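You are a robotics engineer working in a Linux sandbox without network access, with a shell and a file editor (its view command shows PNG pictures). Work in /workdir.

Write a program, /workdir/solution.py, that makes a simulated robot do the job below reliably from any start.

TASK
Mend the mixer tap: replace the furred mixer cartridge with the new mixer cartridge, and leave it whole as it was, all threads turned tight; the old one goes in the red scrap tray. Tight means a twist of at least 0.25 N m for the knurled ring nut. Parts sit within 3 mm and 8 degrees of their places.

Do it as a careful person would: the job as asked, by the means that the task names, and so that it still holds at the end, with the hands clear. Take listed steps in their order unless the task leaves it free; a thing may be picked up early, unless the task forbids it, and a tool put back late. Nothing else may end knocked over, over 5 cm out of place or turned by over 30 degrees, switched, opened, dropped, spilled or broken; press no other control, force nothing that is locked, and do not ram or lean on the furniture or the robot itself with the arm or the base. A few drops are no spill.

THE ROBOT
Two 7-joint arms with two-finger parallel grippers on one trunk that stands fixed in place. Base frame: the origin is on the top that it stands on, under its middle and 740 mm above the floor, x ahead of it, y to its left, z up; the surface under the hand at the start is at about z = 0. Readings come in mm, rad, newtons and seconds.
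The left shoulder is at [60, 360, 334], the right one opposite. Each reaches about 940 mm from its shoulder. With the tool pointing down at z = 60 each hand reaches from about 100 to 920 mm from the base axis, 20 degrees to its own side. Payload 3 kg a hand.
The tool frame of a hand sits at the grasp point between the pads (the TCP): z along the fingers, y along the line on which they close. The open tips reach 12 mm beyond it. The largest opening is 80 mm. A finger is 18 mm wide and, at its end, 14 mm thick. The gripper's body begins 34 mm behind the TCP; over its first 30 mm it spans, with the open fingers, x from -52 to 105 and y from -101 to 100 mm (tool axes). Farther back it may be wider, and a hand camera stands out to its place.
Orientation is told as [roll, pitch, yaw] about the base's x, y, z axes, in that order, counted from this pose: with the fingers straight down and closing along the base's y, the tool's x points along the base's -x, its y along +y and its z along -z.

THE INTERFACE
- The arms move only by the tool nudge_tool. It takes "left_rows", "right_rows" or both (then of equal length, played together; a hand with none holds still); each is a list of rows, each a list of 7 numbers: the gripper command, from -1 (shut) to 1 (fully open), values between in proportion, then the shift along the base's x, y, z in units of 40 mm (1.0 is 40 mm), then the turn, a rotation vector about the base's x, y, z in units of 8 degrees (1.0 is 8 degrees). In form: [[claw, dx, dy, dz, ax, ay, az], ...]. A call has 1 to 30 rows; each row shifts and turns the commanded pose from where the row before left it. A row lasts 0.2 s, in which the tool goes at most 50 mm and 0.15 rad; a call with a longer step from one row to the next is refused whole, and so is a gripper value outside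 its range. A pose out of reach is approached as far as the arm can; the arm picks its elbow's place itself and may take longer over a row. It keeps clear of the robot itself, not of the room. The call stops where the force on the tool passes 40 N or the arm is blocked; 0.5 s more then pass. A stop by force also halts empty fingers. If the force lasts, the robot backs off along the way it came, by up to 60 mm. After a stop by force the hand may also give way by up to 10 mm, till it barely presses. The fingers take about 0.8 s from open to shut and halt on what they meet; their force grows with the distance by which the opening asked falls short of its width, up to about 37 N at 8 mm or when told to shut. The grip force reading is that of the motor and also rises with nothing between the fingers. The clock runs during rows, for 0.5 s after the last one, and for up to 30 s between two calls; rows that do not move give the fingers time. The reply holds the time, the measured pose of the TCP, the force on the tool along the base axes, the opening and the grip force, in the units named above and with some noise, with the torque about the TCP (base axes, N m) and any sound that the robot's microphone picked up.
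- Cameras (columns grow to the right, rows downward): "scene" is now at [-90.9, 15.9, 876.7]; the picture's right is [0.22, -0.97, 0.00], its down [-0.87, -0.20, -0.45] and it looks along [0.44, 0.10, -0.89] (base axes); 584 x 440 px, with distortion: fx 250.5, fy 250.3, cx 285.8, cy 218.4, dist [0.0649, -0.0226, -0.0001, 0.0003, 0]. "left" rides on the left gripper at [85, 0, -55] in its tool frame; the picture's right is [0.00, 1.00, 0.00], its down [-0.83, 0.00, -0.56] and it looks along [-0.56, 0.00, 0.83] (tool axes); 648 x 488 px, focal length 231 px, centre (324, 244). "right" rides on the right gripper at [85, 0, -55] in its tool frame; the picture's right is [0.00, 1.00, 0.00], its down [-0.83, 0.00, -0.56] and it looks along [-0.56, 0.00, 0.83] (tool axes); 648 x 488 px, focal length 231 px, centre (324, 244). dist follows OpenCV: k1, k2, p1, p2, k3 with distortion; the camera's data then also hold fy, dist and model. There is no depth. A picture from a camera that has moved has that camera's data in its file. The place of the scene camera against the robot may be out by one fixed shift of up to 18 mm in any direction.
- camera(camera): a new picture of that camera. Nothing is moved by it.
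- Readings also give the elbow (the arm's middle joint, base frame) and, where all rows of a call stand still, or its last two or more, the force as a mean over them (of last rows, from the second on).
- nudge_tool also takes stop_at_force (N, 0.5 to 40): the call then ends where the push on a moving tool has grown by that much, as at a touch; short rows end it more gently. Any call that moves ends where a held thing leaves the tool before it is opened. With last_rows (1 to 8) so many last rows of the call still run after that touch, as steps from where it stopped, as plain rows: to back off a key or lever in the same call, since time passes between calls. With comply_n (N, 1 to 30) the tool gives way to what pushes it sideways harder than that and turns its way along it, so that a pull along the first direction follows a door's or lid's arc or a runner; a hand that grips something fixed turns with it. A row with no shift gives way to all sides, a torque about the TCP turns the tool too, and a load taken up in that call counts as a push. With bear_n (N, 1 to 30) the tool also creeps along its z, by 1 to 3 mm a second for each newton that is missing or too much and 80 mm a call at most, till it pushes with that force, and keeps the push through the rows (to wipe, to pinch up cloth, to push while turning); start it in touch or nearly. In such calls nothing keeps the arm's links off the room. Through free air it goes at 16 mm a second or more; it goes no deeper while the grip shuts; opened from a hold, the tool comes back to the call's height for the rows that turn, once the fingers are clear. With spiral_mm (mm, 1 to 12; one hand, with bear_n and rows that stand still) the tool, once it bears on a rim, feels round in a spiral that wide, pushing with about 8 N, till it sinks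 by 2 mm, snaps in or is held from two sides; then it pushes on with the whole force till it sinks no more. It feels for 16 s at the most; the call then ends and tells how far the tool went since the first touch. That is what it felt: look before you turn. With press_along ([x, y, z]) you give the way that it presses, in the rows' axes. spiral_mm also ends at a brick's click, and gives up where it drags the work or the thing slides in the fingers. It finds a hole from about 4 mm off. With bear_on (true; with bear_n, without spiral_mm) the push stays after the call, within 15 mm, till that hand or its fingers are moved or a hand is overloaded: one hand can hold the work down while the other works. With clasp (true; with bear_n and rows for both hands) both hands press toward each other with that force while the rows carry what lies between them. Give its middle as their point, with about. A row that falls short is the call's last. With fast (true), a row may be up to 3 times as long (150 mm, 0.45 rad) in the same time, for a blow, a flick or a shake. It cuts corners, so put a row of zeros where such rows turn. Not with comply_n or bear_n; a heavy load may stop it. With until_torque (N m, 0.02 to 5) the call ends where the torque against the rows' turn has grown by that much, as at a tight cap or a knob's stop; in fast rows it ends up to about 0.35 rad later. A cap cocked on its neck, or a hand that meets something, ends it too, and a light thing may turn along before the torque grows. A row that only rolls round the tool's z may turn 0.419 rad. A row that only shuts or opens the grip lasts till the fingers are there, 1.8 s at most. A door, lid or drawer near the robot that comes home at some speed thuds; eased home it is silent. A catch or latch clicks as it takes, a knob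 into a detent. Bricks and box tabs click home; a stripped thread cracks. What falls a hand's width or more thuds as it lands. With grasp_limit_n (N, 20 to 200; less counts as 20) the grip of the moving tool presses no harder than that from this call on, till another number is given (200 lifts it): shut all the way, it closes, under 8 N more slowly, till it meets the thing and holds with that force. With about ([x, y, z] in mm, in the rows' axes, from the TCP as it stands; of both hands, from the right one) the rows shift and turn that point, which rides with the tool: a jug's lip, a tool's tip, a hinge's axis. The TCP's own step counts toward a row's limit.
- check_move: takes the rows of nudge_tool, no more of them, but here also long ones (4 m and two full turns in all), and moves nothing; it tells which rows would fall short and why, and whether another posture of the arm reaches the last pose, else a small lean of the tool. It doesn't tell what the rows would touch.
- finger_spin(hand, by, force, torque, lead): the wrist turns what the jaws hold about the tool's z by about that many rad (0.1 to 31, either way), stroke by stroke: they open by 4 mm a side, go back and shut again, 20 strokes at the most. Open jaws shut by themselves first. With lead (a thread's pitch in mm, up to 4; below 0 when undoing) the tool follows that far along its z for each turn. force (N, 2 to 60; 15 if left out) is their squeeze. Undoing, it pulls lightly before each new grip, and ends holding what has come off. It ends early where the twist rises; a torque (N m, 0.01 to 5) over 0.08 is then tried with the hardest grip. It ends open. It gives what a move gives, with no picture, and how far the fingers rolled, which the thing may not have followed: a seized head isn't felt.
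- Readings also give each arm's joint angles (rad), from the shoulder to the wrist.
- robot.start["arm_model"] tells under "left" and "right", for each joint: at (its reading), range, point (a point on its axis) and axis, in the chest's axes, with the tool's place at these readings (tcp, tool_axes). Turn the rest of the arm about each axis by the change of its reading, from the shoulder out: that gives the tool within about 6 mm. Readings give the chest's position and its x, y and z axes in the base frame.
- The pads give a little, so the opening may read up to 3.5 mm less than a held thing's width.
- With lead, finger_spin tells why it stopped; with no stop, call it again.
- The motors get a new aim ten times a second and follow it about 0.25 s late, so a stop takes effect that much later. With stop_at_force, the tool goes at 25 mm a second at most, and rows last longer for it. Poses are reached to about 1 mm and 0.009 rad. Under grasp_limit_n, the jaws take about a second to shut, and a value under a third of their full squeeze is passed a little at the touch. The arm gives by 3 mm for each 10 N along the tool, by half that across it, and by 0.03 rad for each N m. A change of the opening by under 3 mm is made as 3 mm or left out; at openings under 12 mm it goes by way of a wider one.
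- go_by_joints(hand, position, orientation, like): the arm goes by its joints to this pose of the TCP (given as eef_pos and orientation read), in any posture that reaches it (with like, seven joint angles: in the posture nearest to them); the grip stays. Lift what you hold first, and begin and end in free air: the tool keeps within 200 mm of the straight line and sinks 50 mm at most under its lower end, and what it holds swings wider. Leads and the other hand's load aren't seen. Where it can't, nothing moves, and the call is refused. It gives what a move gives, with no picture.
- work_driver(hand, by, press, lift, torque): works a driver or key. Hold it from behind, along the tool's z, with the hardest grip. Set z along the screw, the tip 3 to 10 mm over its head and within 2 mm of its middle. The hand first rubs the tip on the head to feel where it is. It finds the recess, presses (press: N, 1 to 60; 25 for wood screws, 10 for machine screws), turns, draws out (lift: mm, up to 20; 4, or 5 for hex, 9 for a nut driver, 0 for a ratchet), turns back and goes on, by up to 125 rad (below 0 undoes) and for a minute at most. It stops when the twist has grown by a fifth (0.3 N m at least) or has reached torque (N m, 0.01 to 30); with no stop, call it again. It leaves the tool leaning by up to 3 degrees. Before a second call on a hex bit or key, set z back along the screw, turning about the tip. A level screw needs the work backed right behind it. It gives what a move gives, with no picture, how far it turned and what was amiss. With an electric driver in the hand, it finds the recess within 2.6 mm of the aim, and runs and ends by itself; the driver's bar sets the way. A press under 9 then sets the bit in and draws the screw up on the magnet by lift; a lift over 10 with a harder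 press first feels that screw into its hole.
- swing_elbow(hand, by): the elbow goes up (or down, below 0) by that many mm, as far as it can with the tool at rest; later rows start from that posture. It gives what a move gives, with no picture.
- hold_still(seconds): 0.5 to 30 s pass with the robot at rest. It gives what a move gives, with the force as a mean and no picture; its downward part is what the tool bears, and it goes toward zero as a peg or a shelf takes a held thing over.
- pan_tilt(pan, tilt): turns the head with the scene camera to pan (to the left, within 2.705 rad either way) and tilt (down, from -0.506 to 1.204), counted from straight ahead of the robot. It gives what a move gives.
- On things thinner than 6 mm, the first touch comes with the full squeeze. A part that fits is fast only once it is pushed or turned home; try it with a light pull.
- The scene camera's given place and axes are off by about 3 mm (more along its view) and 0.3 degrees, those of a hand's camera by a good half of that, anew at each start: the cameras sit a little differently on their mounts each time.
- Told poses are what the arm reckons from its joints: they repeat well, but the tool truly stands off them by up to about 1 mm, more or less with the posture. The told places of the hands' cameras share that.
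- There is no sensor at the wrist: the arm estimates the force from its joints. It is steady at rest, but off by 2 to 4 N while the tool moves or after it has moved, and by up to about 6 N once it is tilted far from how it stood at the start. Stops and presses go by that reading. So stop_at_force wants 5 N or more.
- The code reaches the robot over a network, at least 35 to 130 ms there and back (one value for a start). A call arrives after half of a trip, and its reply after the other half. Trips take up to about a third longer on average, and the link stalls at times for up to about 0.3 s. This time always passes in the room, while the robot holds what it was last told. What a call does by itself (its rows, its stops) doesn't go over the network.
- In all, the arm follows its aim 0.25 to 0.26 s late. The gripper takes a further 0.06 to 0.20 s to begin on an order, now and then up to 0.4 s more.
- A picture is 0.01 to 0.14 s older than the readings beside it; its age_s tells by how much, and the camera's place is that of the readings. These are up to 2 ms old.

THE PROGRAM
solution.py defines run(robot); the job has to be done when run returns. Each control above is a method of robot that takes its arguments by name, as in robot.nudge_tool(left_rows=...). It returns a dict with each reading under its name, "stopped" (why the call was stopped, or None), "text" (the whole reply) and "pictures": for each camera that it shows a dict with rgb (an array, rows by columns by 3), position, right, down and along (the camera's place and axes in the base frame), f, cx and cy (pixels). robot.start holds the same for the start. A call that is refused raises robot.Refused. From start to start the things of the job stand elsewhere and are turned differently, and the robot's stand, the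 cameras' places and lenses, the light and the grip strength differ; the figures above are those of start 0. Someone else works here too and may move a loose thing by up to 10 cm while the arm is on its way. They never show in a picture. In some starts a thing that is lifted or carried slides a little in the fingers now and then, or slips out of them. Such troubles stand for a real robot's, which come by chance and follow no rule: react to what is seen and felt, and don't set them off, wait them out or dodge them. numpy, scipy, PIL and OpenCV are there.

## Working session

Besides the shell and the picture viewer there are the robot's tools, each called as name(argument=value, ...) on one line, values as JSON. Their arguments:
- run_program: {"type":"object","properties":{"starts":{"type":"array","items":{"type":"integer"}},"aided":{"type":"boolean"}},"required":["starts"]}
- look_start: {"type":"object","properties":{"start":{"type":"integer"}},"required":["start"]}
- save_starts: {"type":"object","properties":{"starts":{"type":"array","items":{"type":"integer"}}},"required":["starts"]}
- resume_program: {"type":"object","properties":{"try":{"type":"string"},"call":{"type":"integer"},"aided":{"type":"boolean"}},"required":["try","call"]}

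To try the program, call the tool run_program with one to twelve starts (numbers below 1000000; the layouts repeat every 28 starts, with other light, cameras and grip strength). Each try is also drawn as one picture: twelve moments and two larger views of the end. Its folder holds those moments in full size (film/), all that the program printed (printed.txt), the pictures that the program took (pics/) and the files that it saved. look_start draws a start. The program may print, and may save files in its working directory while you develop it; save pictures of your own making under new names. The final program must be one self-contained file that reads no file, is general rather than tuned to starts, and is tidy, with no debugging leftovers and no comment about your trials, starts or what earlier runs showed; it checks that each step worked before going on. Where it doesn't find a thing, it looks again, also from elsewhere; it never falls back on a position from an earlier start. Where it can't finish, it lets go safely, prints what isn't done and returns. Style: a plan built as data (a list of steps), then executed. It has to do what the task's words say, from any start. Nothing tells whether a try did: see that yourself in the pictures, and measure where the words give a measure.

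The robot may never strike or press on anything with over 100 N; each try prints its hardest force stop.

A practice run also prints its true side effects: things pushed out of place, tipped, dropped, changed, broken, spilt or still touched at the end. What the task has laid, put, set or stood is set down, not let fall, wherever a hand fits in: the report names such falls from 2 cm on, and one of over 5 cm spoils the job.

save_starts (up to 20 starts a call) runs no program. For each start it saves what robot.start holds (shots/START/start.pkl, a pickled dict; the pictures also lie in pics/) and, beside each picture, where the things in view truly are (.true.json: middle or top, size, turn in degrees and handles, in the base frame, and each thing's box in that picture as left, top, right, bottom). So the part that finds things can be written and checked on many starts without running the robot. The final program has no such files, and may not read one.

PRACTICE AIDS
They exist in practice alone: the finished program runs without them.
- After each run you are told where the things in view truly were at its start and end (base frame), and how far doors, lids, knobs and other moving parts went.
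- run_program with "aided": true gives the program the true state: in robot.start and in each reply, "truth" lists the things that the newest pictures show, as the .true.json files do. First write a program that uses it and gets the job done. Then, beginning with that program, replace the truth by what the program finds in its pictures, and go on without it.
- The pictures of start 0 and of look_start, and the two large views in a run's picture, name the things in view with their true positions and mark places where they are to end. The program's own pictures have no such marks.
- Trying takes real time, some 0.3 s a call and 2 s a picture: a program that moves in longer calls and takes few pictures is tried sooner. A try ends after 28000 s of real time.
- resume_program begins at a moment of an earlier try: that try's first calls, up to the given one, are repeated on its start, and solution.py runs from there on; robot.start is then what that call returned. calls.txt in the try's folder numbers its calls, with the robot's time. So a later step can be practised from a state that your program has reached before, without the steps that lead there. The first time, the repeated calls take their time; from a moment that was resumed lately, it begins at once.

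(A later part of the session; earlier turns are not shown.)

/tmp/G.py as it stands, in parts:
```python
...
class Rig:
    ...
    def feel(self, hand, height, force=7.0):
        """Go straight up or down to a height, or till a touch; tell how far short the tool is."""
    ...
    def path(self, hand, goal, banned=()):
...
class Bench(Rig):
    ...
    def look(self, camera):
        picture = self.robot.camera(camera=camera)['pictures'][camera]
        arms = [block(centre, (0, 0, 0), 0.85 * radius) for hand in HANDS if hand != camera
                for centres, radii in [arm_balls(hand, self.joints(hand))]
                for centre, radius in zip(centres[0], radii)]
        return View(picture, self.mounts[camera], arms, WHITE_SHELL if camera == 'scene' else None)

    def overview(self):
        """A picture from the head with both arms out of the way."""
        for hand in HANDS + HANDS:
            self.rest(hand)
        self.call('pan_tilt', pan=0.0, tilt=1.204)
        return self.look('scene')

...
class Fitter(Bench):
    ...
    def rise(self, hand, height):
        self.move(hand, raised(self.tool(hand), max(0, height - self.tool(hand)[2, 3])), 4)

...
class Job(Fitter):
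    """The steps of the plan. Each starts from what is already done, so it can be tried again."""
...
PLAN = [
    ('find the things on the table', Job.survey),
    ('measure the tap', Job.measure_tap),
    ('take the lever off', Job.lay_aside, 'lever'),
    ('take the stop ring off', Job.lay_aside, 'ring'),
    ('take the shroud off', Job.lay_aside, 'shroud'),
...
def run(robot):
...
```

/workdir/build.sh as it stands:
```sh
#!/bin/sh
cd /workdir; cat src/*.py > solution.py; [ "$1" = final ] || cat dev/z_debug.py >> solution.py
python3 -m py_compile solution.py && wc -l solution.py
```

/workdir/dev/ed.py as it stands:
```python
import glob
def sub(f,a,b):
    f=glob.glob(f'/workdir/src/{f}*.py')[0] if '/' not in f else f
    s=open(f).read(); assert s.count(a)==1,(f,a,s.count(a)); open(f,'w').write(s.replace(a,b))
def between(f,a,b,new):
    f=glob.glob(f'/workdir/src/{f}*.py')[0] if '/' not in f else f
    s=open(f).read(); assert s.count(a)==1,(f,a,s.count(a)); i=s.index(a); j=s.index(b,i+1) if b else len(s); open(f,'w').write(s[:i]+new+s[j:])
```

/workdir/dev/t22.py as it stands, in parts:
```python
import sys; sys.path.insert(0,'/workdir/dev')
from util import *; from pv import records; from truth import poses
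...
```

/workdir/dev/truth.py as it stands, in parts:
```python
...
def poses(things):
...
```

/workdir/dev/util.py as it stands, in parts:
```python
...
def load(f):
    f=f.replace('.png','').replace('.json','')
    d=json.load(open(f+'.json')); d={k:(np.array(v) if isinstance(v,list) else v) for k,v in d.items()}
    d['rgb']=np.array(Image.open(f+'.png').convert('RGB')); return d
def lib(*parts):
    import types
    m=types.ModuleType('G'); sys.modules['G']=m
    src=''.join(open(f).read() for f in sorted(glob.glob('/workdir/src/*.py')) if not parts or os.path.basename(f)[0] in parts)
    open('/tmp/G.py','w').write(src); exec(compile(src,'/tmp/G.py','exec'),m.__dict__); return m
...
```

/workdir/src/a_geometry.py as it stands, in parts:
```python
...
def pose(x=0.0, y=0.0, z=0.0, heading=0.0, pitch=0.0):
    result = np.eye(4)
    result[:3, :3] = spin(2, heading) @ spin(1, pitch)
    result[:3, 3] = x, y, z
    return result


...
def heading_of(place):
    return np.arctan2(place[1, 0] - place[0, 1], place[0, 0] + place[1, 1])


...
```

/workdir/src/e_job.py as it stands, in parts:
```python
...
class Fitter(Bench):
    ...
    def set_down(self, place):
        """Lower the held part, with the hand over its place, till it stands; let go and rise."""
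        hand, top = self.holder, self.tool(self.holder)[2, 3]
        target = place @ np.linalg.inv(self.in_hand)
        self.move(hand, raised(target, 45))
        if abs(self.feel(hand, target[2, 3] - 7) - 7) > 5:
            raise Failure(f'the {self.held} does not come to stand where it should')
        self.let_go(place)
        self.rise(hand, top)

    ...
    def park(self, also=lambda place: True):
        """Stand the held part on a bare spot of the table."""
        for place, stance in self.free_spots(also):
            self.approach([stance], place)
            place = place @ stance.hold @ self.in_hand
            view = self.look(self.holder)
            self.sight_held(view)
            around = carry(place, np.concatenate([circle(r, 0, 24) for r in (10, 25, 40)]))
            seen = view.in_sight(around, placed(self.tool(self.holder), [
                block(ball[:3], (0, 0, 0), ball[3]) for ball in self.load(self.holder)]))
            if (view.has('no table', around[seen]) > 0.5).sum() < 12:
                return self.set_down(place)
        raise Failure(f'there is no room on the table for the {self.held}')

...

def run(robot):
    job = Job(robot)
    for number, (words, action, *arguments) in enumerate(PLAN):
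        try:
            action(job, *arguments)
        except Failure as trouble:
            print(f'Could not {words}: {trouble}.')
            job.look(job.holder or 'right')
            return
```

```bash
cd /workdir && cat > dev/tl.sh <<'E'
#!/bin/sh
# usage: tl.sh run nlines [width]: lines before each failure
grep -v "PIC\|      fit\|      search" runs/$1/log.txt | sed 's/r\[[ 0.-]*\]//; s/stopped in row \([0-9]*\) ([a-z]* hand): the force on the tool changed.*/row\1/; s/nudge //; s/stop_at_force/saf/' | grep -B${2:-8} ${4:+-m$4} "^FAILED" | tr -s ' ' | cut -c1-${3:-170}
E
chmod +x dev/tl.sh; for s in 2 3 17; do echo "--- $s"; dev/tl.sh 024_start$s 9; tail -1 runs/024_start$s/log.txt | cut -c1-300; done
```

```text
--- 2
#257 r g72 d[-0.45 -0.3 -0.42] r[ 0.03 -0.09 -0. ] n1 -> t478.7 p[559.7 -49.8 37.9] o[ 0.11 -0.11 150. ] F[0.5 0.7 1.4] M0.07 w72.8 
#258 r g72 d[-0.39 -0.24 -0.24] r[ 0.03 -0.09 -0. ] n1 -> t479.4 p[558.9 -50.6 37.3] o[ 0. 0. 150.] F[0.1 0.9 1.3] M-0.02 w72.8 
#259 r g72 d[0.09 0.24 0.12] n1 -> t480.2 p[558.9 -50.4 37.3] o[ 0.11 -0.11 150. ] F[-0.1 0.7 1.1] M-0.02 w72.8 
#260 r g72 d[ 0. 0. -18.3] n5 saf=9 -> t481.8 p[559.2 -50.3 18.6] o[ 0.11 -0.11 150. ] F[-0.1 0.2 1.4] M-0.05 w72.8 
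#261 r g0 d[0. 0. 0.] n1 -> t483.5 p[559.2 -50.1 18.9] o[ -0.23 0.4 150. ] F[0.4 0.3 0.6] M-0.06 w48.4 
#262 r g0 d[ 0. 0. 15.] n4 -> t484.8 p[558.7 -50. 34.2] o[ -0.17 0.29 150. ] F[ 0.5 1.2 -0.4] M-0.12 w48.4 
#263 r g0 d[ 0. 0. 94.7] n5 -> t486.4 p[558.9 -50. 128.5] o[ -0.11 0. 150. ] F[-0.3 -0.3 -1.4] M-0.17 w48.4 
>> put_on nut
#264 go_by r -> t489.0 p[588.5 -39. 242.1] o[ -0.97 0.17 129.2 ] F[0. 0.4 4.4] M-0.07 w0.0 q[ 0.56 0.29 -0.01 1.92 0. 0.91 -1.71] heard: thud STOP stopped (right hand): t
FAILED Slipped('the nut has left the fingers') ['install:1466', 'put_on:1375', 'hover:1214', 'approach:967', 'travel:946', 'glide:929', 'call:764']
#265 PIC right tap(134,179,0,h-169,t0) new c(133,179,75,h-169,t0) ring(480,-10,0,h-180,t0) lever(261,291,0,h-89,t0) nut(564,-71,1,h-137,t175) shrou(440,-130,0,h-180,t0) old c(292,-38,4,h-195,t0) scrap(300,-32,0,h-197,t0) leafl(462,284,0,h-186,t0)
--- 3
#31 r g72 d[ 0. 0. -34.9] n9 saf=9 -> t55.9 p[110.1 192.8 179.4] o[ -0.17 0. 143.7 ] F[-0.9 0.4 0.7] M0.08 w71.9 
 sight [110.3 192.5 0.0 h-171.2 t0.0] moved 0.1 ERR tap: 0.2 -0.8 0.0 -0.2 tilt 0 0.1s
#33 r g72 d[ 0.13 -0.15 0.36] r[-0.08 0.06 0.07] n1 -> t56.8 p[110.2 192.7 179.7] o[ -0.17 0. 143.7 ] F[-0.8 0.4 0.6] M0.08 w71.9 
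#34 r g72 d[ 0. 0. -28.7] n8 saf=9 -> t59.0 p[111. 192.2 151.4] o[ -0.17 0. 143.7 ] F[-0.8 0.3 0.9] M0.07 w71.9 
#35 r g0 d[0. 0. 0.] n1 -> t60.7 p[111. 192.2 151.4] o[ -0.17 0. 143.7 ] F[-1.1 0.4 1.3] M0.06 w48.0 
#36 r g0 d[ 0. 0. 40.] n11 -> t63.4 p[110.3 192.1 190.6] o[ -0.17 0. 143.7 ] F[-1.6 0.3 -1.6] M-0.23 w48.0 
#37 r g0 d[ 0. 0. 24.8] n2 -> t64.4 p[110.3 191.8 215.9] o[ -0.17 0. 143.7 ] F[-1.2 0.8 -1.8] M-0.29 w48.0 
>> park
#38 go_by r -> t70.8 p[211.8 257.4 208.2] o[ -9. -8.48 119.23] F[-1.8 0.7 0.9] M-0.1 w0.0 q[ 0.95 0.35 0.39 2.04 -0.26 0.58 -0.56] heard: thud STOP stopped (right hand): 
FAILED Slipped('the lever has left the fingers') ['lay_aside:1454', 'park:1314', 'approach:967', 'travel:946', 'glide:929', 'call:764']
#39 PIC right tap(110,193,0,h-171,t0) new c(252,359,4,h-186,t0) ring(110,193,127,h-171,t0) lever(426,431,-13,h-231,t90) nut(110,193,99,h-171,t0) shrou(110,193,93,h-171,t0) old c(110,193,75,h-171,t0) scrap(219,-38,0,h-192,t0) grey (253,359,0,h-187,t0) leafl(483,152,0,h-167,t0)
--- 17
#78 l g0 d[ 0. 0. 52.9] n3 -> t135.2 p[390.3 -77.7 215.1] o[ 0. 0.17 175.67] F[ 0.7 0.5 -1.4] M-0.15 w53.6 
>> park
#79 go_by l -> t141.4 p[ 619.9 -110.2 139. ] o[ -0.11 0.11 150.4 ] F[ 1.4 0. -1. ] M-0.02 w53.6 q[ 0.67 0.79 0.04 1.4 -0.04 0.96 -2.94] 
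 approach left side -30 lean 0 merit 33 at [620.0 -110.0 0.0 h0.0 t0.0] 0.2s
 sight_held in hand [-0.37 0. 29.3 ] ERR shroud: 0.7 0.0 10.7 0.0 tilt 1 0.1s
>> set_down
#81 l g0 d[ 0.19 0.01 -64.7 ] r[-0.02 -0.03 -0.19] n4 -> t142.9 p[ 620.6 -110.1 75. ] o[ -0.11 0.11 149.89] F[0.5 0.3 0.4] M0.06 w53.6 
#82 l g0 d[ 0. 0. -52.7] n14 saf=7.0 -> t145.8 p[ 620.5 -111.1 40.5] o[ -0.11 0.11 149.89] F[ 1.6 0.4 -0.2] M-0.1 w53.6 STOP row12
#83 l g0 d[ 0. 0. -18.2] n5 saf=7.0 -> t146.9 p[ 621. -110.5 40.6] o[ -0.11 0.11 149.89] F[1.3 0.3 0.5] M-0.17 w53.6 STOP row3
FAILED Failure('the shroud does not come to stand where it should') ['lay_aside:1454', 'park:1322', 'set_down:1284']
#84 PIC left tap(391,-79,0,h-4,t0) new c(405,-246,4,h14,t0) ring(539,-230,0,h-81,t0) lever(560,29,0,h-1,t0) shrou(620,-110,0,h-30,t1) scrap(429,203,0,h0,t0) grey (404,-246,0,h14,t0) leafl(181,-70,0,h3,t0)
```

```bash
cd /workdir && for s in 0 1 20 4; do echo "--- $s"; dev/tl.sh 024_start$s 6; done; grep "STOP" runs/024_start4/log.txt | grep -v stop_at_force | grep -v until | cut -c1-420
```

```text
--- 0
#225 go_by r -> t416.9 p[ 789.5 -237.8 499.4] o[-13.24 9.51 84.57] F[-0.7 -0.9 -0.2] M0.02 w33.6 q[-0.17 0.75 0.9 0.77 -0.84 1.68 -1.11] 
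#226 go_by r -> t419.7 p[461.2 391.8 355.4] o[-22.69 -6.3 150. ] F[ 0.7 0.2 -0.9] M0.14 w33.6 q[ 0.66 1.24 1.39 0.66 -1.23 1.32 -1.28] 
#227 go_by r -> t420.9 p[210.3 413.3 181.8] o[ -0.11 -14.9 179.91] F[ 1.3 -0.2 -0.1] M-0.05 w33.6 q[ 0.93 1.4 1.32 0.67 -1.01 1.54 -1.57] 
 approach right side 180 lean 15 merit -43 at [210.6 413.5 4.0 h179.9 t0.0] 1.5s
 sight [211.9 413.4 4.0 h-177.8 t0.0] moved 1.3 ERR new cartridge: 0.4 -0.6 0.0 1.2 tilt 0 0.8s
#229 r g34 d[ 0. 0. -76.92] n20 saf=9 -> t425.5 p[211.4 412.9 141.3] o[ -0.11 -14.9 179.91] F[0.4 0.6 0.3] M-0.03 w33.6 
FAILED Failure('something is in the way over the new cartridge') ['install:1465', 'fetch:1346', 'pick_up:1264', 'line_up:1226']
--- 1
#202 go_by r -> t394.9 p[268. 311.6 129.2] o[ 9.68 5.5 24.98] F[-1.1 -1.1 1.3] M-0.17 w33.7 q[1.01 0.7 0.27 1.62 0.02 0.78 0.77] 
#203 go_by r -> t396.0 p[246.1 300.6 139.2] o[ 0. 0. 33.12] F[-0.6 -0.9 0.5] M-0.06 w33.7 q[ 1.22 0.64 0.09 1.65 -0.07 0.85 0.76] 
 approach right side -160 lean 0 merit 49 at [221.1 407.4 4.0 h13.3 t0.0] 0.2s
 sight [220.9 407.8 4.0 h9.5 t0.0] moved 2.0 ERR new cartridge: 0.4 0.5 0.0 -0.5 tilt 0 0.6s
===== put the new cartridge in
>> pick_up new cartridge
FAILED Failure('no arm can get there') ['install:1465', 'fetch:1343', 'pick_up:1260', 'hover:1214', 'approach:971']
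--- 20
#366 go_by r -> t706.4 p[ 549.7 -174.5 461.6] o[-2.01 -0.52 4.93] F[ 1.8 -0.2 2.3] M0.02 w65.9 q[ 0.33 -0.12 0.04 1.88 -0.03 1.39 0.29] 
#367 go_by r -> t708.7 p[ 640.1 -170.3 137. ] o[-0.11 0.11 89.9 ] F[ 1.8 -0.4 2.6] M-0.03 w65.9 q[-0.54 0.7 0.93 1.95 -0.74 0.87 -0.79] 
 approach right side 180 lean 0 merit 29 at [639.8 -170.2 -2.4 h90.0 t0.0] 0.6s
 sight [639.2 -167.9 -2.4 h90.0 t0.0] moved 2.4 ERR shroud: 0.2 1.1 -2.4 0.0 tilt 0 0.3s
#369 r g79 d[-0.53 2.41 0. ] r[0.07 0.07 0.06] n1 -> t710.6 p[ 639.4 -167.6 136.7] o[-0.11 0.11 89.84] F[2.2 0. 1.3] M0.04 w78.9 
#370 r g79 d[ 0. 0. -88.06] n23 saf=9 -> t715.8 p[ 639.3 -167.5 49.1] o[-0.11 0. 89.84] F[ 3.4 -1.4 4.1] M0.0 w78.9 
FAILED Lost('the shroud is not to be seen') ['install:1465', 'fetch:1346', 'pick_up:1264', 'line_up:1230', 'sight:1084']
--- 4
#381 l g79 d[-0.01 -0.61 -0.84] r[0.05 0.04 0.12] n1 -> t733.1 p[380.6 189.4 51.3] o[ 0.11 0. -140.2 ] F[0.9 0.4 0.9] M-0.14 w78.9 
#382 l g79 d[ 0. 0. -21.8] n6 saf=9 -> t734.9 p[380.5 189.8 29.6] o[ 0.11 0. -140.09] F[ 0.3 -0.1 1.8] M-0.06 w78.9 
#383 l g0 d[0. 0. 0.] n1 -> t736.6 p[380.5 189.8 29.6] o[ 0.11 0. -139.69] F[ 0. -0.3 1.7] M-0.06 w54.7 
#384 l g0 d[ 0. 0. 15.] n4 -> t737.9 p[379.9 189.5 44.9] o[ 0.11 0. -139.69] F[ 0.3 -0.5 0.6] M-0.02 w54.7 
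#385 l g0 d[ 0. 0. 94.7] n5 -> t739.5 p[380.1 189.4 139.6] o[ 0.11 0. -139.69] F[ 1.3 -1. 1.1] M-0.18 w54.7 
>> put_on shroud
FAILED Failure('no arm can get there') ['install:1466', 'put_on:1375', 'hover:1214', 'approach:971']
#357 nudge l g0 d[0. 0. 0.] r[0. 0. 0.] n1  -> t696.6 p[115.3 -69.6 123.4] o[  -0.17   -0.29 -164.61] F[-1.7  0.8  0.9] M-0.01 w48.3  STOP stopped in row 1 (left hand): the force on the tool passed its limit at 40 N (the readings are from after the stop); the commanded pose is now the measured one
```

```bash
cd /workdir && grep -v "PIC\|      fit\|      search" runs/024_start4/log.txt | sed 's/r\[[ 0.-]*\]//; s/nudge //' | grep -B13 -A9 "^#357" | tr -s ' ' | cut -c1-165; grep "approach\|=====" runs/024_start4/log.txt | cut -c1-75 | sed 's/   approach//; s/at \[/[/' | tr -s ' ' | tr '\n' ';' | cut -c1-2200; H=120 S=2 python3 dev/pv.py runs/024_start20 shroud -3 -2; grep "fit" runs/024_start20/log.txt | tail -3
```

```text
#345 l g66 d[0. 0. 0.] n1 -> t679.5 p[115.5 -70.1 121.7] o[ 0. -0.11 83.19] F[0.3 0.8 1.7] M-0.08 w66.3 
#346 l g66 d[0.07 0.23 0.48] r[-0.07 -0.02 48.44] n7 -> t681.5 p[115.8 -69.9 122.8] o[ 0.11 -0.17 131.89] F[0.2 1.5 0.6] M0.02 w66.3 
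#347 l g66 d[ 0. 0. 92.2] n5 -> t683.1 p[116.3 -69.1 215.4] o[ 0.17 0.23 132.18] F[ 1.1 -0.9 0. ] M-0.05 w66.3 
 approach left side 0 lean 0 merit 138 at [115.6 -69.7 0.0 h-48.4 t0.0] 0.0s
 sight [115.2 -69.1 0.0 h-48.8 t0.0] moved 0.7 ERR tap: -0.7 1.1 0.0 0.2 tilt 0 0.3s
#349 l g66 d[ 0. 0. -70.9] n18 stop_at_force=9 -> t688.5 p[115.5 -69.5 145. ] o[ 0.17 0.11 132.18] F[0.2 1.7 0.2] M-0.1 w66.3 
 sight [115.3 -69.2 0.0 h-48.7 t0.0] moved 0.1 ERR tap: -0.6 1.1 0.0 0.3 tilt 0 0.1s
#351 l g66 d[-0.11 0.2 -0.3 ] r[ 0.12 -0.03 -0.51] n1 -> t689.5 p[115.8 -69.4 145. ] o[ 0.23 0.11 131.72] F[0.6 2.1 0.5] M-0.1 w66.3 
#352 l g66 d[-0.29 0.14 -0.3 ] r[ 0.14 -0.06 -0.24] n1 -> t690.2 p[115.7 -69.2 144.2] o[ -0.17 -0.29 131.21] F[0.5 0.5 1.7] M-0.03 w66.3 
#353 l g66 d[-0.23 0.02 0.18] r[-0.2 -0.04 0.07] n1 -> t691.0 p[115.5 -69.4 144.3] o[ 0.17 0.23 131.09] F[-0.2 1.4 0.8] M0.01 w66.3 
#354 l g66 d[-0.11 0.14 0.12] r[0.17 0.01 0.14] n1 -> t691.8 p[115.7 -69.1 144.1] o[ 0.17 0.11 131.21] F[-0.3 1.3 0.9] M0.0 w66.3 
#355 l g66 d[ 0. 0. -21.6] n6 stop_at_force=9 -> t693.5 p[115.1 -68.7 122.5] o[ 0.17 0.11 131.21] F[-0.9 0.8 1.4] M-0.1 w66.3 
#356 l g66 d[ 0.13 -0.28 -0. ] r[ 0.12 0.04 64.12] n8 -> t695.7 p[115.2 -69.1 123.1] o[ -0.17 -0.29 -164.5 ] F[-0.3 0.1 -0.2] M-0.02 w66.3 
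#357 l g0 d[0. 0. 0.] n1 -> t696.6 p[115.3 -69.6 123.4] o[ -0.17 -0.29 -164.61] F[-1.7 0.8 0.9] M-0.01 w48.3 STOP stopped in row 1 (left hand): the force on the tool
#358 hold_ l -> t697.7 p[115.3 -69.6 123.5] o[ -0.17 -0.29 -164.73] F[-0.7 -1.2 0.4] M-0.09 w48.3 
#359 l g0 d[ 0. 0. -0.47] r[ 0. 0. -112.] n14 until_torque=0.3 -> t701.1 p[115.4 -69.4 123. ] o[-0.29 -0.11 83.31] F[-0.4 1.5 2. ] M0.03 w48.3 
#360 l g66 d[0. 0. 0.] n1 -> t702.2 p[115.3 -69.4 123. ] o[-0.29 -0.11 83.42] F[0.1 1.1 1.5] M0.05 w66.3 
#361 l g66 d[ 0.01 0.14 -0.3 ] r[ -0.21 0.07 111.9 ] n14 -> t705.6 p[115.8 -69.8 123.6] o[ 0. -0.52 -164.78] F[1.8 0. 0.2] M-0.13 w66.3 
#362 l g66 d[-0.29 0.38 -0.66] r[ 0.08 -0.3 0.07] n1 -> t706.4 p[115.1 -69.8 122.3] o[ 0.11 0. -165.01] F[ 1.7 -0.2 1.5] M-0.11 w66.3 
#363 l g66 d[0.13 0.38 0.12] r[0.07 0.02 0.2 ] n1 -> t707.2 p[115. -68.9 122.9] o[ 0.17 0. -164.5 ] F[ 0. -0.1 0.7] M-0.11 w66.3 
#364 l g0 d[0. 0. 0.] n1 -> t708.8 p[115.2 -69.5 123.1] o[ 0.17 0. -164.5 ] F[-0.8 -3.5 1.3] M-0.04 w48.3 
#365 hold_ l -> t709.9 p[115.2 -69.5 123.1] o[ 0.17 0. -164.5 ] F[-1. -3.8 1.4] M-0.02 w48.3 
#366 l g0 d[ 0. 0. -0.47] r[ 0. 0. -112.] n14 until_torque=0.3 -> t713.1 p[115.2 -69.4 122.9] o[ 0.11 0.29 105.83] F[0.6 0.1 1. ] M-0.33 w47.9 STOP stopped in row 12
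===== find the things on the table;===== measure the tap; left side 20 lean 0 merit 6 [111.2 -57.2 0.0 h-49.4 t0.0] 0;===== take the lever off; left side 25 lean 0 merit 11 [116.7 -71.7 132.0 h-47.7 t0.0; left side -65 lean 0 merit 27 [360.0 -30.0 0.0 h0.0 t0.0] 0;===== take the stop ring off; left side 20 lean 0 merit 8 [116.8 -71.7 127.0 h-47.7 t0.0]; left side 50 lean 0 merit 31 [420.0 70.0 0.0 h0.0 t0.0] 0.2;===== take the shroud off; left side 20 lean 0 merit 4 [116.5 -71.9 93.0 h-47.7 t0.0] ; left side 80 lean 0 merit 19 [380.0 190.0 0.0 h0.0 t0.0] 0.;===== unscrew the ring nut; left side 0 lean 0 merit 132 [116.8 -71.9 0.0 h-47.7 t0.0] ; left side -15 lean 0 merit 139 [117.0 -72.1 0.0 h-47.6 t0.0; left side -15 lean 0 merit 139 [116.5 -71.7 0.0 h-47.6 t0.0; left side -11 lean 0 merit 9 [280.0 -130.0 0.0 h0.0 t0.0] 0;===== put the furred cartridge in the scrap tray; left side 0 lean 0 merit 8 [116.0 -70.1 75.0 h-48.4 t0.0] 0; left side 135 lean 0 merit 5 [231.7 83.7 0.0 h24.8 t0.0] 0.;===== find the lug of the new cartridge; left side -150 lean 0 merit 55 [-113.1 -168.1 4.0 h0.0 t0.0; left side 30 lean 25 merit 50 [-120.7 -171.6 4.0 h-41.6 t0.;===== put the new cartridge in; left side 180 lean 15 merit -5 [-120.8 -172.2 4.0 h-44.6 t0; left side 180 lean 15 merit 21 [115.9 -70.1 75.0 h-48.4 t0.;===== put the ring nut on; left side 40 lean 0 merit 6 [280.0 -130.0 0.0 h-60.0 t0.0] ; left side 40 lean 0 merit -5 [116.0 -69.8 99.0 h-48.3 t0.0];===== tighten the ring nut; left side 0 lean 0 merit 138 [116.3 -69.6 0.0 h-48.4 t0.0] ; left side 0 lean 0 merit 139 [116.3 -69.9 0.0 h-48.4 t0.0] ; left side 0 lean 0 merit 138 [115.6 -69.7 0.0 h-48.4 t0.0] ;===== put the shroud on; left side -20 lean 0 merit 24 [380.0 190.0 0.0 h60.0 t0.0] ;FAILED Failure('no arm can get there')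 ['install:1466', 'put_on:1375', 'hov;
      fit [639.8 -170.2 -2.4 h90.0 t0.0] -> [639.2 -167.9 -2.4 h90.0 t0.0] q0.47 
      fit [639.8 -167.7 -2.4 h90.0 t0.0] -> [639.2 -167.9 -2.4 h90.0 t0.0] q0.47 
      fit [639.2 -167.9 -2.4 h90.0 t0.0] -> [639.6 -167.6 -2.4 h90.0 t0.0] q0.30 
```

View /workdir/m0.png

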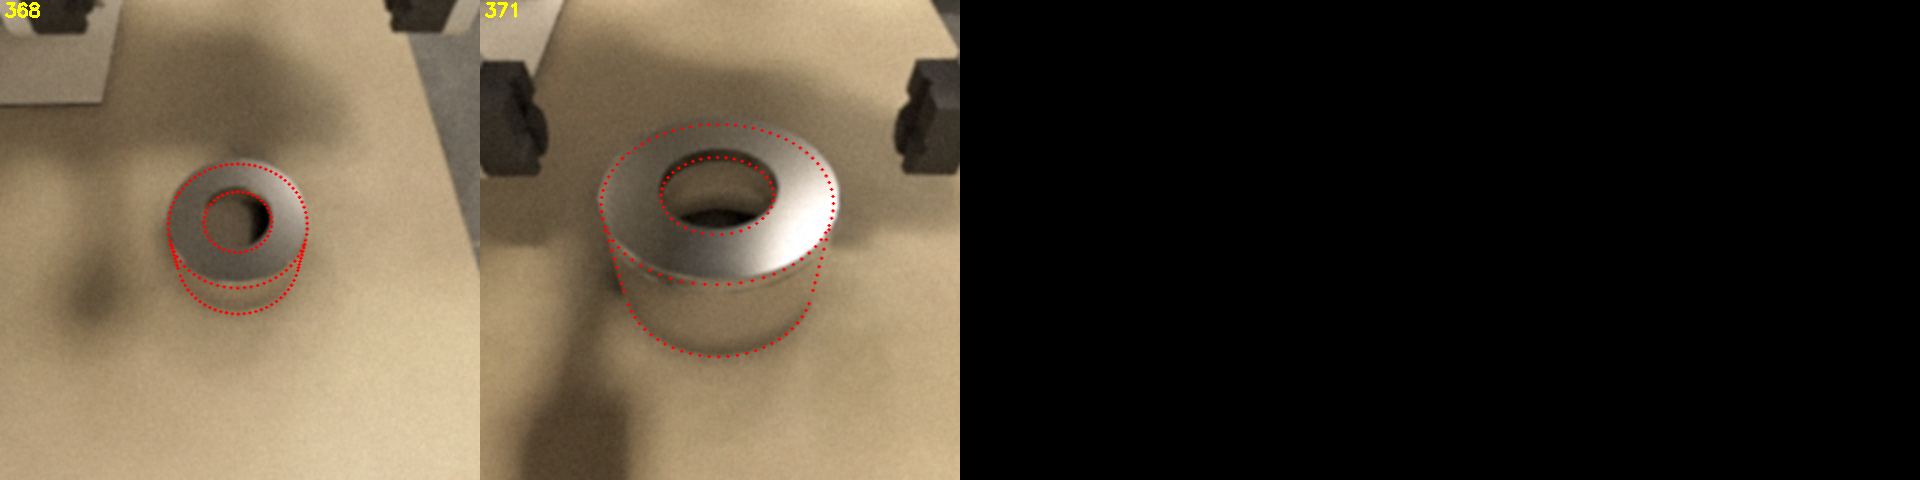

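```bash
cd /workdir && python3 - <<'E'
import sys; sys.path.insert(0,'/workdir/dev')
from ed import *
sub('e','''            place = place @ stance.hold @ self.in_hand
            view''','''            place = place @ pose(heading=heading_of(stance.hold @ self.in_hand))
            view''')
between('e','def run(robot)',None,'''def run(robot):
    job = Job(robot)
    for number, (words, action, *arguments) in enumerate(PLAN):
        for attempt in range(2):
            try:
                action(job, *arguments)
                break
            except Failure as trouble:
                print(f'Could not {words}: {trouble}.')
                if isinstance(trouble, Slipped) or attempt:
                    job.held = None
                    job.look(job.holder or 'right')
                    job.rise(job.holder, 200)
                    job.overview()
                    return
''')
sub('e',"        if abs(self.feel(hand, target[2, 3] - 7) - 7) > 5:","        if abs(self.feel(hand, target[2, 3] - 7) - 12) > 11:")
E
./build.sh
```

```text
1657 solution.py
```

run_program(starts=[7,8,10,13,14,15,21,22,23,24,25,27], aided=true)

```text
start 7: the program ran to its end; ended at 440 s after 228 calls; force stops 0; side effects: none; picture: runs/025_start7/film.png
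truly, at the start (base frame, mm): mixer tap middle [120.0, 180.0, 53.0], turned -88.0 degrees; new mixer cartridge middle [256.0, 405.0, 44.0], turned -79.0 degrees; tap lever middle [119.0, 180.0, 150.0], turned -88.0 degrees; chrome shroud middle [147.0, 181.0, 109.0], turned -88.0 degrees; red scrap tray top [202.0, -49.0, 4.0], turned -61.0 degrees; leaflet middle [477.0, 200.0, 133.0], turned -96.0 degrees; grey spares tray middle [258.0, 405.0, 6.0], turned -79.0 degrees
truly, at the end (base frame, mm): mixer tap middle [120.0, 180.0, 53.0], turned -88.0 degrees; new mixer cartridge middle [256.0, 405.0, 44.0], turned -79.0 degrees; stop ring middle [300.0, 290.0, 5.0], turned -91.0 degrees; tap lever middle [314.0, 174.0, 18.0], turned 150.0 degrees; knurled ring nut middle [500.0, -170.0, 9.0], turned -46.0 degrees; chrome shroud middle [401.0, -130.0, 16.0], turned -120.0 degrees; furred mixer cartridge middle [196.0, -46.0, 44.0], turned -146.0 degrees
Could not put the new cartridge in: the fingers do not get down beside the new cartridge.
Could not put the new cartridge in: the fingers do not get down beside the new cartridge.

start 8: the program ran to its end; ended at 359 s after 174 calls; force stops 0; side effects: none; picture: runs/025_start8/film.png
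truly, at the start (base frame, mm): mixer tap middle [164.0, 140.0, 53.0], turned -76.0 degrees; new mixer cartridge middle [248.0, 403.0, 44.0], turned -67.0 degrees; tap lever middle [163.0, 140.0, 150.0], turned -76.0 degrees; chrome shroud middle [191.0, 147.0, 109.0], turned -76.0 degrees; red scrap tray top [197.0, -37.0, 4.0], turned -89.0 degrees; leaflet middle [467.0, 87.0, 133.0], turned -80.0 degrees; grey spares tray middle [249.0, 403.0, 6.0], turned -67.0 degrees
truly, at the end (base frame, mm): mixer tap middle [164.0, 140.0, 53.0], turned -76.0 degrees; new mixer cartridge middle [248.0, 403.0, 44.0], turned -67.0 degrees; stop ring middle [317.0, 66.0, 5.0], turned -106.0 degrees; tap lever middle [365.0, -183.0, 18.0], turned 61.0 degrees; knurled ring nut middle [345.0, 92.0, 9.0], turned -159.0 degrees; chrome shroud middle [540.0, -209.0, 16.0], turned 0.0 degrees; furred mixer cartridge middle [189.0, 147.0, 115.0], turned -77.0 degrees; red scrap tray top [197.0, -37.0, 4.0], turned -89.0 degrees
Could not unscrew the ring nut: the nut has left the fingers.

start 10: the program ran to its end; ended at 87 s after 50 calls; force stops 0; side effects: none; picture: runs/025_start10/film.png
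truly, at the start (base frame, mm): mixer tap middle [200.0, 176.0, 53.0], turned -70.0 degrees; new mixer cartridge middle [248.0, 378.0, 44.0], turned -66.0 degrees; tap lever middle [199.0, 176.0, 150.0], turned -70.0 degrees; chrome shroud middle [226.0, 186.0, 109.0], turned -70.0 degrees; red scrap tray top [198.0, -59.0, 4.0], turned -128.0 degrees; leaflet middle [488.0, 221.0, 133.0], turned -90.0 degrees; grey spares tray middle [249.0, 379.0, 6.0], turned -66.0 degrees; red scrap tray middle [198.0, -59.0, 15.0], turned -128.0 degrees
truly, at the end (base frame, mm): mixer tap middle [200.0, 176.0, 53.0], turned -70.0 degrees; new mixer cartridge middle [248.0, 378.0, 44.0], turned -66.0 degrees; stop ring middle [226.0, 186.0, 132.0], turned -70.0 degrees; tap lever middle [492.0, -140.0, 18.0], turned 60.0 degrees; chrome shroud middle [226.0, 186.0, 109.0], turned -70.0 degrees; furred mixer cartridge middle [224.0, 185.0, 115.0], turned -70.0 degrees; red scrap tray top [198.0, -59.0, 4.0], turned -128.0 degrees
Could not take the lever off: the lever has left the fingers.

start 13: the program ran to its end; ended at 836 s after 490 calls; force stops 0; side effects: none; picture: runs/025_start13/film.png
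truly, at the start (base frame, mm): mixer tap middle [204.0, 89.0, 53.0], turned -80.0 degrees; new mixer cartridge middle [234.0, 318.0, 44.0], turned -110.0 degrees; tap lever middle [203.0, 89.0, 150.0], turned -80.0 degrees; chrome shroud middle [231.0, 94.0, 109.0], turned -80.0 degrees; red scrap tray top [248.0, -119.0, 4.0], turned -100.0 degrees; leaflet middle [470.0, 184.0, 133.0], turned -92.0 degrees; grey spares tray middle [236.0, 318.0, 6.0], turned -110.0 degrees
truly, at the end (base frame, mm): mixer tap middle [203.0, 89.0, 53.0], turned -80.0 degrees; new mixer cartridge middle [229.0, 93.0, 114.0], turned -82.0 degrees; tap lever middle [202.0, 90.0, 150.0], turned -83.0 degrees; chrome shroud middle [231.0, 94.0, 109.0], turned -80.0 degrees; furred mixer cartridge middle [287.0, -97.0, 44.0], turned -100.0 degrees; red scrap tray top [248.0, -119.0, 4.0], turned -100.0 degrees

start 14: the program ran to its end; ended at 846 s after 467 calls; force stops 0; side effects: none; picture: runs/025_start14/film.png
truly, at the start (base frame, mm): mixer tap middle [160.0, 153.0, 53.0], turned -107.0 degrees; new mixer cartridge middle [250.0, 414.0, 44.0], turned -103.0 degrees; tap lever middle [160.0, 153.0, 150.0], turned -107.0 degrees; chrome shroud middle [186.0, 145.0, 109.0], turned -107.0 degrees; red scrap tray top [280.0, -52.0, 4.0], turned -90.0 degrees; leaflet middle [461.0, 269.0, 133.0], turned -87.0 degrees; red scrap tray middle [280.0, -52.0, 15.0], turned -90.0 degrees; grey spares tray middle [251.0, 414.0, 6.0], turned -103.0 degrees
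truly, at the end (base frame, mm): mixer tap middle [160.0, 153.0, 53.0], turned -107.0 degrees; tap lever middle [160.0, 154.0, 150.0], turned -108.0 degrees; chrome shroud middle [187.0, 145.0, 109.0], turned -107.0 degrees; furred mixer cartridge middle [283.0, -58.0, 44.0], turned -135.0 degrees; red scrap tray top [280.0, -52.0, 4.0], turned -90.0 degrees
Could not put the ring nut on: the nut is not to be seen.

start 15: the program ran to its end; ended at 473 s after 280 calls; force stops 0; side effects: none; picture: runs/025_start15/film.png
truly, at the start (base frame, mm): mixer tap middle [149.0, 193.0, 53.0], turned -80.0 degrees; new mixer cartridge middle [245.0, 413.0, 44.0], turned -89.0 degrees; tap lever middle [148.0, 193.0, 150.0], turned -80.0 degrees; chrome shroud middle [176.0, 198.0, 109.0], turned -80.0 degrees; red scrap tray top [219.0, 10.0, 4.0], turned -98.0 degrees; grey spares tray middle [246.0, 413.0, 6.0], turned -89.0 degrees; leaflet middle [451.0, 206.0, 133.0], turned -83.0 degrees
truly, at the end (base frame, mm): mixer tap middle [149.0, 193.0, 53.0], turned -80.0 degrees; new mixer cartridge middle [245.0, 413.0, 44.0], turned -89.0 degrees; stop ring middle [500.0, -129.0, 5.0], turned 60.0 degrees; tap lever middle [357.0, -118.0, 18.0], turned -120.0 degrees; knurled ring nut middle [540.0, -209.0, 9.0], turned -137.0 degrees; chrome shroud middle [600.0, -110.0, 16.0], turned -90.0 degrees; furred mixer cartridge middle [210.0, 2.0, 44.0], turned -53.0 degrees
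Could not put the new cartridge in: something is in the way over the new cartridge.
Could not put the new cartridge in: something is in the way over the new cartridge.

start 21: the program ran to its end; ended at 872 s after 535 calls; force stops 0; side effects: none; picture: runs/025_start21/film.png
truly, at the start (base frame, mm): mixer tap middle [204.0, 185.0, 53.0], turned -115.0 degrees; new mixer cartridge middle [257.0, 396.0, 44.0], turned -98.0 degrees; tap lever middle [203.0, 185.0, 150.0], turned -115.0 degrees; chrome shroud middle [229.0, 173.0, 109.0], turned -115.0 degrees; red scrap tray top [237.0, -58.0, 4.0], turned -59.0 degrees; leaflet middle [462.0, 311.0, 133.0], turned -96.0 degrees; grey spares tray middle [258.0, 396.0, 6.0], turned -98.0 degrees
truly, at the end (base frame, mm): mixer tap middle [204.0, 185.0, 53.0], turned -115.0 degrees; tap lever middle [205.0, 187.0, 151.0], turned -120.0 degrees; chrome shroud middle [229.0, 173.0, 109.0], turned -115.0 degrees; furred mixer cartridge middle [246.0, -58.0, 44.0], turned -148.0 degrees; red scrap tray top [237.0, -58.0, 4.0], turned -59.0 degrees
Could not put the stop ring on: the ring does not sit in its place.

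start 22: the program ran to its end; ended at 462 s after 268 calls; force stops 0; side effects: mixer new is still touched; picture: runs/025_start22/film.png
truly, at the start (base frame, mm): mixer tap middle [532.0, 45.0, 53.0], turned 72.0 degrees; new mixer cartridge middle [408.0, -174.0, 44.0], turned 81.0 degrees; tap lever middle [533.0, 45.0, 150.0], turned 72.0 degrees; chrome shroud middle [506.0, 54.0, 109.0], turned 72.0 degrees; red scrap tray top [440.0, 272.0, 4.0], turned 76.0 degrees; red scrap tray middle [440.0, 272.0, 15.0], turned 76.0 degrees; grey spares tray middle [406.0, -174.0, 6.0], turned 81.0 degrees; leaflet middle [193.0, 10.0, 133.0], turned 82.0 degrees
truly, at the end (base frame, mm): mixer tap middle [531.0, 44.0, 53.0], turned 74.0 degrees; new mixer cartridge middle [-49.0, -666.0, 740.0], turned -154.0 degrees; stop ring middle [599.0, 190.0, 5.0], turned 149.0 degrees; tap lever middle [574.0, -152.0, 18.0], turned 29.0 degrees; knurled ring nut middle [-49.0, -668.0, 733.0], turned -112.0 degrees; chrome shroud middle [521.0, -268.0, 16.0], turned -60.0 degrees; furred mixer cartridge middle [451.0, 273.0, 44.0], turned 77.0 degrees; red scrap tray top [440.0, 272.0, 4.0], turned 76.0 degrees
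Could not put the ring nut on: the nut does not go on.
Could not put the ring nut on: the nut has left the fingers.

start 23: the program crashed; ended at 98 s after 49 calls; force stops 0; side effects: mixer lever is still touched; picture: runs/025_start23/film.png
truly, at the start (base frame, mm): mixer tap middle [186.0, 149.0, 53.0], turned -99.0 degrees; new mixer cartridge middle [264.0, 410.0, 44.0], turned -105.0 degrees; tap lever middle [186.0, 149.0, 150.0], turned -99.0 degrees; chrome shroud middle [213.0, 145.0, 109.0], turned -99.0 degrees; red scrap tray top [279.0, -65.0, 4.0], turned -76.0 degrees; grey spares tray middle [266.0, 409.0, 6.0], turned -105.0 degrees; leaflet middle [477.0, 254.0, 133.0], turned -84.0 degrees
truly, at the end (base frame, mm): mixer tap middle [186.0, 149.0, 53.0], turned -99.0 degrees; new mixer cartridge middle [264.0, 410.0, 44.0], turned -105.0 degrees; stop ring middle [213.0, 145.0, 132.0], turned -99.0 degrees; tap lever middle [247.0, 309.0, 162.0], turned 89.0 degrees; chrome shroud middle [213.0, 145.0, 109.0], turned -99.0 degrees; furred mixer cartridge middle [212.0, 145.0, 115.0], turned -99.0 degrees; red scrap tray top [279.0, -65.0, 4.0], turned -76.0 degrees; grey spares tray middle [266.0, 409.0, 6.0], turned -105.0 degrees; leaflet middle [477.0, 254.0, 133.0], turned -84.0 degrees; red scrap tray middle [279.0, -65.0, 15.0], turned -76.0 degrees
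Could not take the lever off: the lever does not come to stand where it should.
Could not take the lever off: the lever does not come to stand where it should.
Traceback (most recent call last):
  File "solution.py", line 1571, in run
    action(job, *arguments)
    ~~~~~~^^^^^^^^^^^^^^^^^
  File "solution.py", line 1649, in f
    try: return action(job, *a)
                ~~~~~~^^^^^^^^^
  File "solution.py", line 1454, in lay_aside
    self.park()
    ~~~~~~~~~^^
  File "solution.py", line 1632, in new
    t = _time.process_time(); r = old(self, *a, **k)
                                  ~~~^^^^^^^^^^^^^^^
  File "solution.py", line 1322, in park
    return self.set_down(place)
           ~~~~~~~~~~~~~^^^^^^^
  File "solution.py", line 1632, in new
    t = _time.process_time(); r = old(self, *a, **k)
                                  ~~~^^^^^^^^^^^^^^^
  File "solution.py", line 1284, in set_down
    raise Failure(f'the {self.held} does not come to stand where it should')
<run_path>.Failure: the lever does not come to stand where it should

During handling of the above exception, another exception occurred:

Traceback (most recent call last):
  File "solution.py", line 1657, in run
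    def run(robot): _run(_Robot(robot))
                    ~~~~^^^^^^^^^^^^^^^
  File "solution.py", line 1578, in run
    job.rise(job.holder, 200)
    ~~~~~~~~^^^^^^^^^^^^^^^^^
  File "solution.py", line 1235, in rise
    self.move(hand, raised(self.tool(hand), max(0, height - self.tool(hand)[2, 3])), 4)
    ~~~~~~~~~^^^^^^^^^^^^^^^^^^^^^^^^^^^^^^^^^^^^^^^^^^^^^^^^^^^^^^^^^^^^^^^^^^^^^^^^^^
  File "solution.py", line 811, in move
    raise Failure(f'the {hand} hand does not get where it should')
<run_path>.Failure: the right hand does not get where it should

start 24: the program ran to its end; ended at 829 s after 506 calls; force stops 0; side effects: none; picture: runs/025_start24/film.png
truly, at the start (base frame, mm): mixer tap middle [187.0, 129.0, 53.0], turned -99.0 degrees; new mixer cartridge middle [248.0, 401.0, 44.0], turned -116.0 degrees; tap lever middle [186.0, 129.0, 150.0], turned -99.0 degrees; chrome shroud middle [214.0, 125.0, 109.0], turned -99.0 degrees; red scrap tray top [223.0, -44.0, 4.0], turned -93.0 degrees; leaflet middle [474.0, 155.0, 133.0], turned -81.0 degrees; grey spares tray middle [249.0, 401.0, 6.0], turned -116.0 degrees
truly, at the end (base frame, mm): mixer tap middle [187.0, 129.0, 53.0], turned -100.0 degrees; new mixer cartridge middle [212.0, 125.0, 114.0], turned -100.0 degrees; tap lever middle [186.0, 130.0, 150.0], turned -102.0 degrees; chrome shroud middle [214.0, 125.0, 109.0], turned -100.0 degrees; furred mixer cartridge middle [229.0, -49.0, 44.0], turned -137.0 degrees; red scrap tray top [223.0, -44.0, 4.0], turned -93.0 degrees

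start 25: the program ran to its end; ended at 867 s after 510 calls; force stops 0; side effects: none; picture: runs/025_start25/film.png
truly, at the start (base frame, mm): mixer tap middle [160.0, 175.0, 53.0], turned -57.0 degrees; tap lever middle [159.0, 174.0, 150.0], turned -57.0 degrees; chrome shroud middle [183.0, 190.0, 109.0], turned -57.0 degrees; red scrap tray top [278.0, -49.0, 4.0], turned -74.0 degrees; leaflet middle [461.0, 306.0, 133.0], turned -98.0 degrees; grey spares tray middle [259.0, 414.0, 6.0], turned -92.0 degrees
truly, at the end (base frame, mm): mixer tap middle [160.0, 175.0, 53.0], turned -57.0 degrees; tap lever middle [160.0, 175.0, 150.0], turned -57.0 degrees; chrome shroud middle [183.0, 190.0, 109.0], turned -54.0 degrees; furred mixer cartridge middle [280.0, -52.0, 44.0], turned -116.0 degrees; red scrap tray top [278.0, -49.0, 4.0], turned -74.0 degrees

start 27: the program ran to its end; ended at 891 s after 506 calls; force stops 0; side effects: none; picture: runs/025_start27/film.png
truly, at the start (base frame, mm): mixer tap middle [208.0, 108.0, 53.0], turned -108.0 degrees; new mixer cartridge middle [213.0, 312.0, 44.0], turned -98.0 degrees; tap lever middle [208.0, 108.0, 150.0], turned -108.0 degrees; chrome shroud middle [234.0, 99.0, 109.0], turned -108.0 degrees; red scrap tray top [231.0, -135.0, 4.0], turned -115.0 degrees; leaflet middle [445.0, 109.0, 133.0], turned -88.0 degrees; grey spares tray middle [215.0, 312.0, 6.0], turned -98.0 degrees
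truly, at the end (base frame, mm): mixer tap middle [208.0, 108.0, 53.0], turned -108.0 degrees; tap lever middle [207.0, 109.0, 150.0], turned -108.0 degrees; chrome shroud middle [234.0, 99.0, 109.0], turned -108.0 degrees; furred mixer cartridge middle [225.0, -140.0, 44.0], turned 65.0 degrees; red scrap tray top [231.0, -135.0, 4.0], turned -115.0 degrees
```

```bash
cd /workdir && cat > dev/slides.py <<'E'
import sys; sys.path.insert(0,'/workdir/dev')
from util import *; from pv import records; from truth import poses
G=lib('a'); 
for run in sorted(sum([glob.glob('/workdir/runs/'+a+'*') for a in sys.argv[1:]],[])):
    if not os.path.exists(run+'/pics.pkl'): continue
    for p in pickle.load(open(run+'/pics.pkl','rb')):
        if p['held'] and p['cam']!='scene' and p['truth']:
            t=poses(p['truth']).get(p['held'])
            if t is None: continue
            b=p['tool']@p['in_hand']; e=t[:3]-b[:3,3]
            if np.abs(e).max()>3 or t[4]>2: print(os.path.basename(run),p['n'],p['held'],e.round(1),'tilt',t[4])
E
python3 dev/slides.py 023 024 025; for s in 8 10 22; do echo "--- $s"; dev/tl.sh 025_start$s 5 175; tail -1 runs/025_start$s/log.txt | grep -o "\(nut\|lever\)([^)]*)"; done
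```

```text
023_start12 78 shroud [ 0.5 -0.7 -4.8] tilt 0.0
023_start20 83 shroud [ 1.6  1.6 -4.9] tilt 1.0
024_start17 80 shroud [ -0.7  -0.  -10.7] tilt 1.0
024_start17 84 shroud [ -0.8   0.3 -11.3] tilt 1.0
024_start2 38 lever [ 0.2 -0.4 -0.2] tilt 3.0
024_start2 265 nut [ -24.6  -32.3 -222.2] tilt 175.0
024_start20 39 lever [ 1.  -0.7 -0.2] tilt 3.0
024_start3 39 lever [ 212.9  169.2 -202.4] tilt 90.0
025_start14 44 lever [  0.5  -0.1 -10.6] tilt 6.0
025_start22 214 nut [-0.1  0.4 -9.2] tilt 2.0
025_start22 216 nut [ 0.2 -0.1 -9.1] tilt 2.0
025_start24 42 lever [-0.2  0.  -2. ] tilt 3.0
025_start24 44 lever [-0.3 -0.2 -2.6] tilt 3.0
025_start8 40 lever [0.9 0.5 0.1] tilt 3.0
--- 8
#164 r g0 d[ 0. 0. 10.] n3 saf=8 -> t328.7 p[191.4 147.5 131.7] o[ -0.23 -0.11 -117.4 ] F[ 1.6 3.4 -1.1] M0.19 w48.3 
#165 r g0 d[ 0. 0. 35.] n9 -> t331.1 p[191.7 147.9 167. ] o[ -0.23 -0.11 -117.4 ] F[ 1.9 -0.3 -1. ] M0.1 w48.3 
#166 r g0 d[ 0. 0. 48.] n3 -> t332.3 p[191.2 147.3 215. ] o[ -0.23 -0.11 -117.4 ] F[ 1.4 1.7 -2.8] M0.21 w48.3 
>> park
#167 go_by r -> t349.1 p[415.9 55. 327. ] o[ 0.57 2.29 -152.29] F[10.2 -6.8 4.8] M0.03 w10.0 q[ 0.68 -0.01 0.19 2.11 -0.03 1.02 -2.74] heard: thud STOP stopped (right hand): t
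FAILED Slipped('the nut has left the fingers') ['lay_aside:1454', 'park:1314', 'approach:967', 'travel:946', 'glide:929', 'call:764']
lever(341,-169,0,h-29,t0)
nut(345,92,0,h-249,t180)
--- 10
#40 go_by r -> t72.7 p[ 400.2 -109.8 128.7] o[ 0. 0.23 44.81] F[ 4.3 -0.9 -1. ] M-0.02 w47.9 q[ 0.72 0.04 -0.09 2.65 0.01 0.45 -0.15] 
 approach right side -135 lean 0 merit 31 at [400.0 -110.0 0.0 h0.0 t0.0] 0.2s
 sight_held in hand [ 1.13 -0.27 17.68] ERR lever: 0.5 0.2 0.0 -2.4 tilt 2 0.6s
>> set_down
#42 r g0 d[ 0.28 0.5 -66.03] r[0.05 0.1 2.37] n4 -> t74.5 p[ 401. -109.1 72.7] o[ 0.11 0.57 47.1 ] F[ 3.1 -1.3 3.3] M0.08 w24.0 heard: thud STOP stopped in row 4 (right hand):
FAILED Slipped('the lever has left the fingers') ['lay_aside:1454', 'park:1322', 'set_down:1282', 'move:808', 'step:797', 'call:764']
lever(468,-126,0,h-30,t0)
--- 22
#255 r g0 d[0. 0. 0.] r[ 0. 0. -2.] n1 -> t446.5 p[507.4 54. 129.3] o[ 0. 0.29 175.5 ] F[-3.3 -2.1 8.2] M0.09 w47.5 
#256 r g0 d[0. 0. 0.] r[ 0. 0. -2.] n1 -> t447.2 p[507.1 53.7 129.2] o[ 0. 0.29 173.84] F[-3.3 -0.9 8.5] M-0.07 w47.5 
#257 r g0 d[0. 0. 0.] r[0. 0. 4.] n1 -> t448.0 p[507.1 53.8 129.3] o[ 0. 0.29 177.62] F[-0.9 -0.9 7.8] M-0.04 w47.5 
#258 r g0 d[0. 0. 0.] r[0. 0. 4.] n1 -> t448.8 p[507.7 53.9 129.3] o[ 0. 0.29 -179.79] F[-0.3 1.6 7.1] M-0.53 w47.5 
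#259 r g0 d[ 0. 0. -9.6] n3 saf=7.0 -> t449.9 p[507.7 53.9 129.3] o[ 0. 0.29 -179.62] F[-0.2 1.4 1.4] M-0.01 w47.5 STOP row2
FAILED Failure('the nut does not go on') ['install:1466', 'put_on:1390']
===== put the ring nut on
>> put_on nut
#260 go_by r -> t451.3 p[507.4 52.2 158.9] o[ 0.11 0.4 -178.82] F[-5. -9. -3.9] M-0.2 w11.2 q[ 0.67 0.4 0.08 2. -0.05 0.74 -2.38] STOP stopped (right hand): the held thing lef
FAILED Slipped('the nut has left the fingers') ['install:1466', 'put_on:1375', 'hover:1214', 'approach:967', 'travel:946', 'glide:929', 'call:764']
lever(560,-128,0,h-61,t0)
nut(-49,-668,723,h-202,t2)
```

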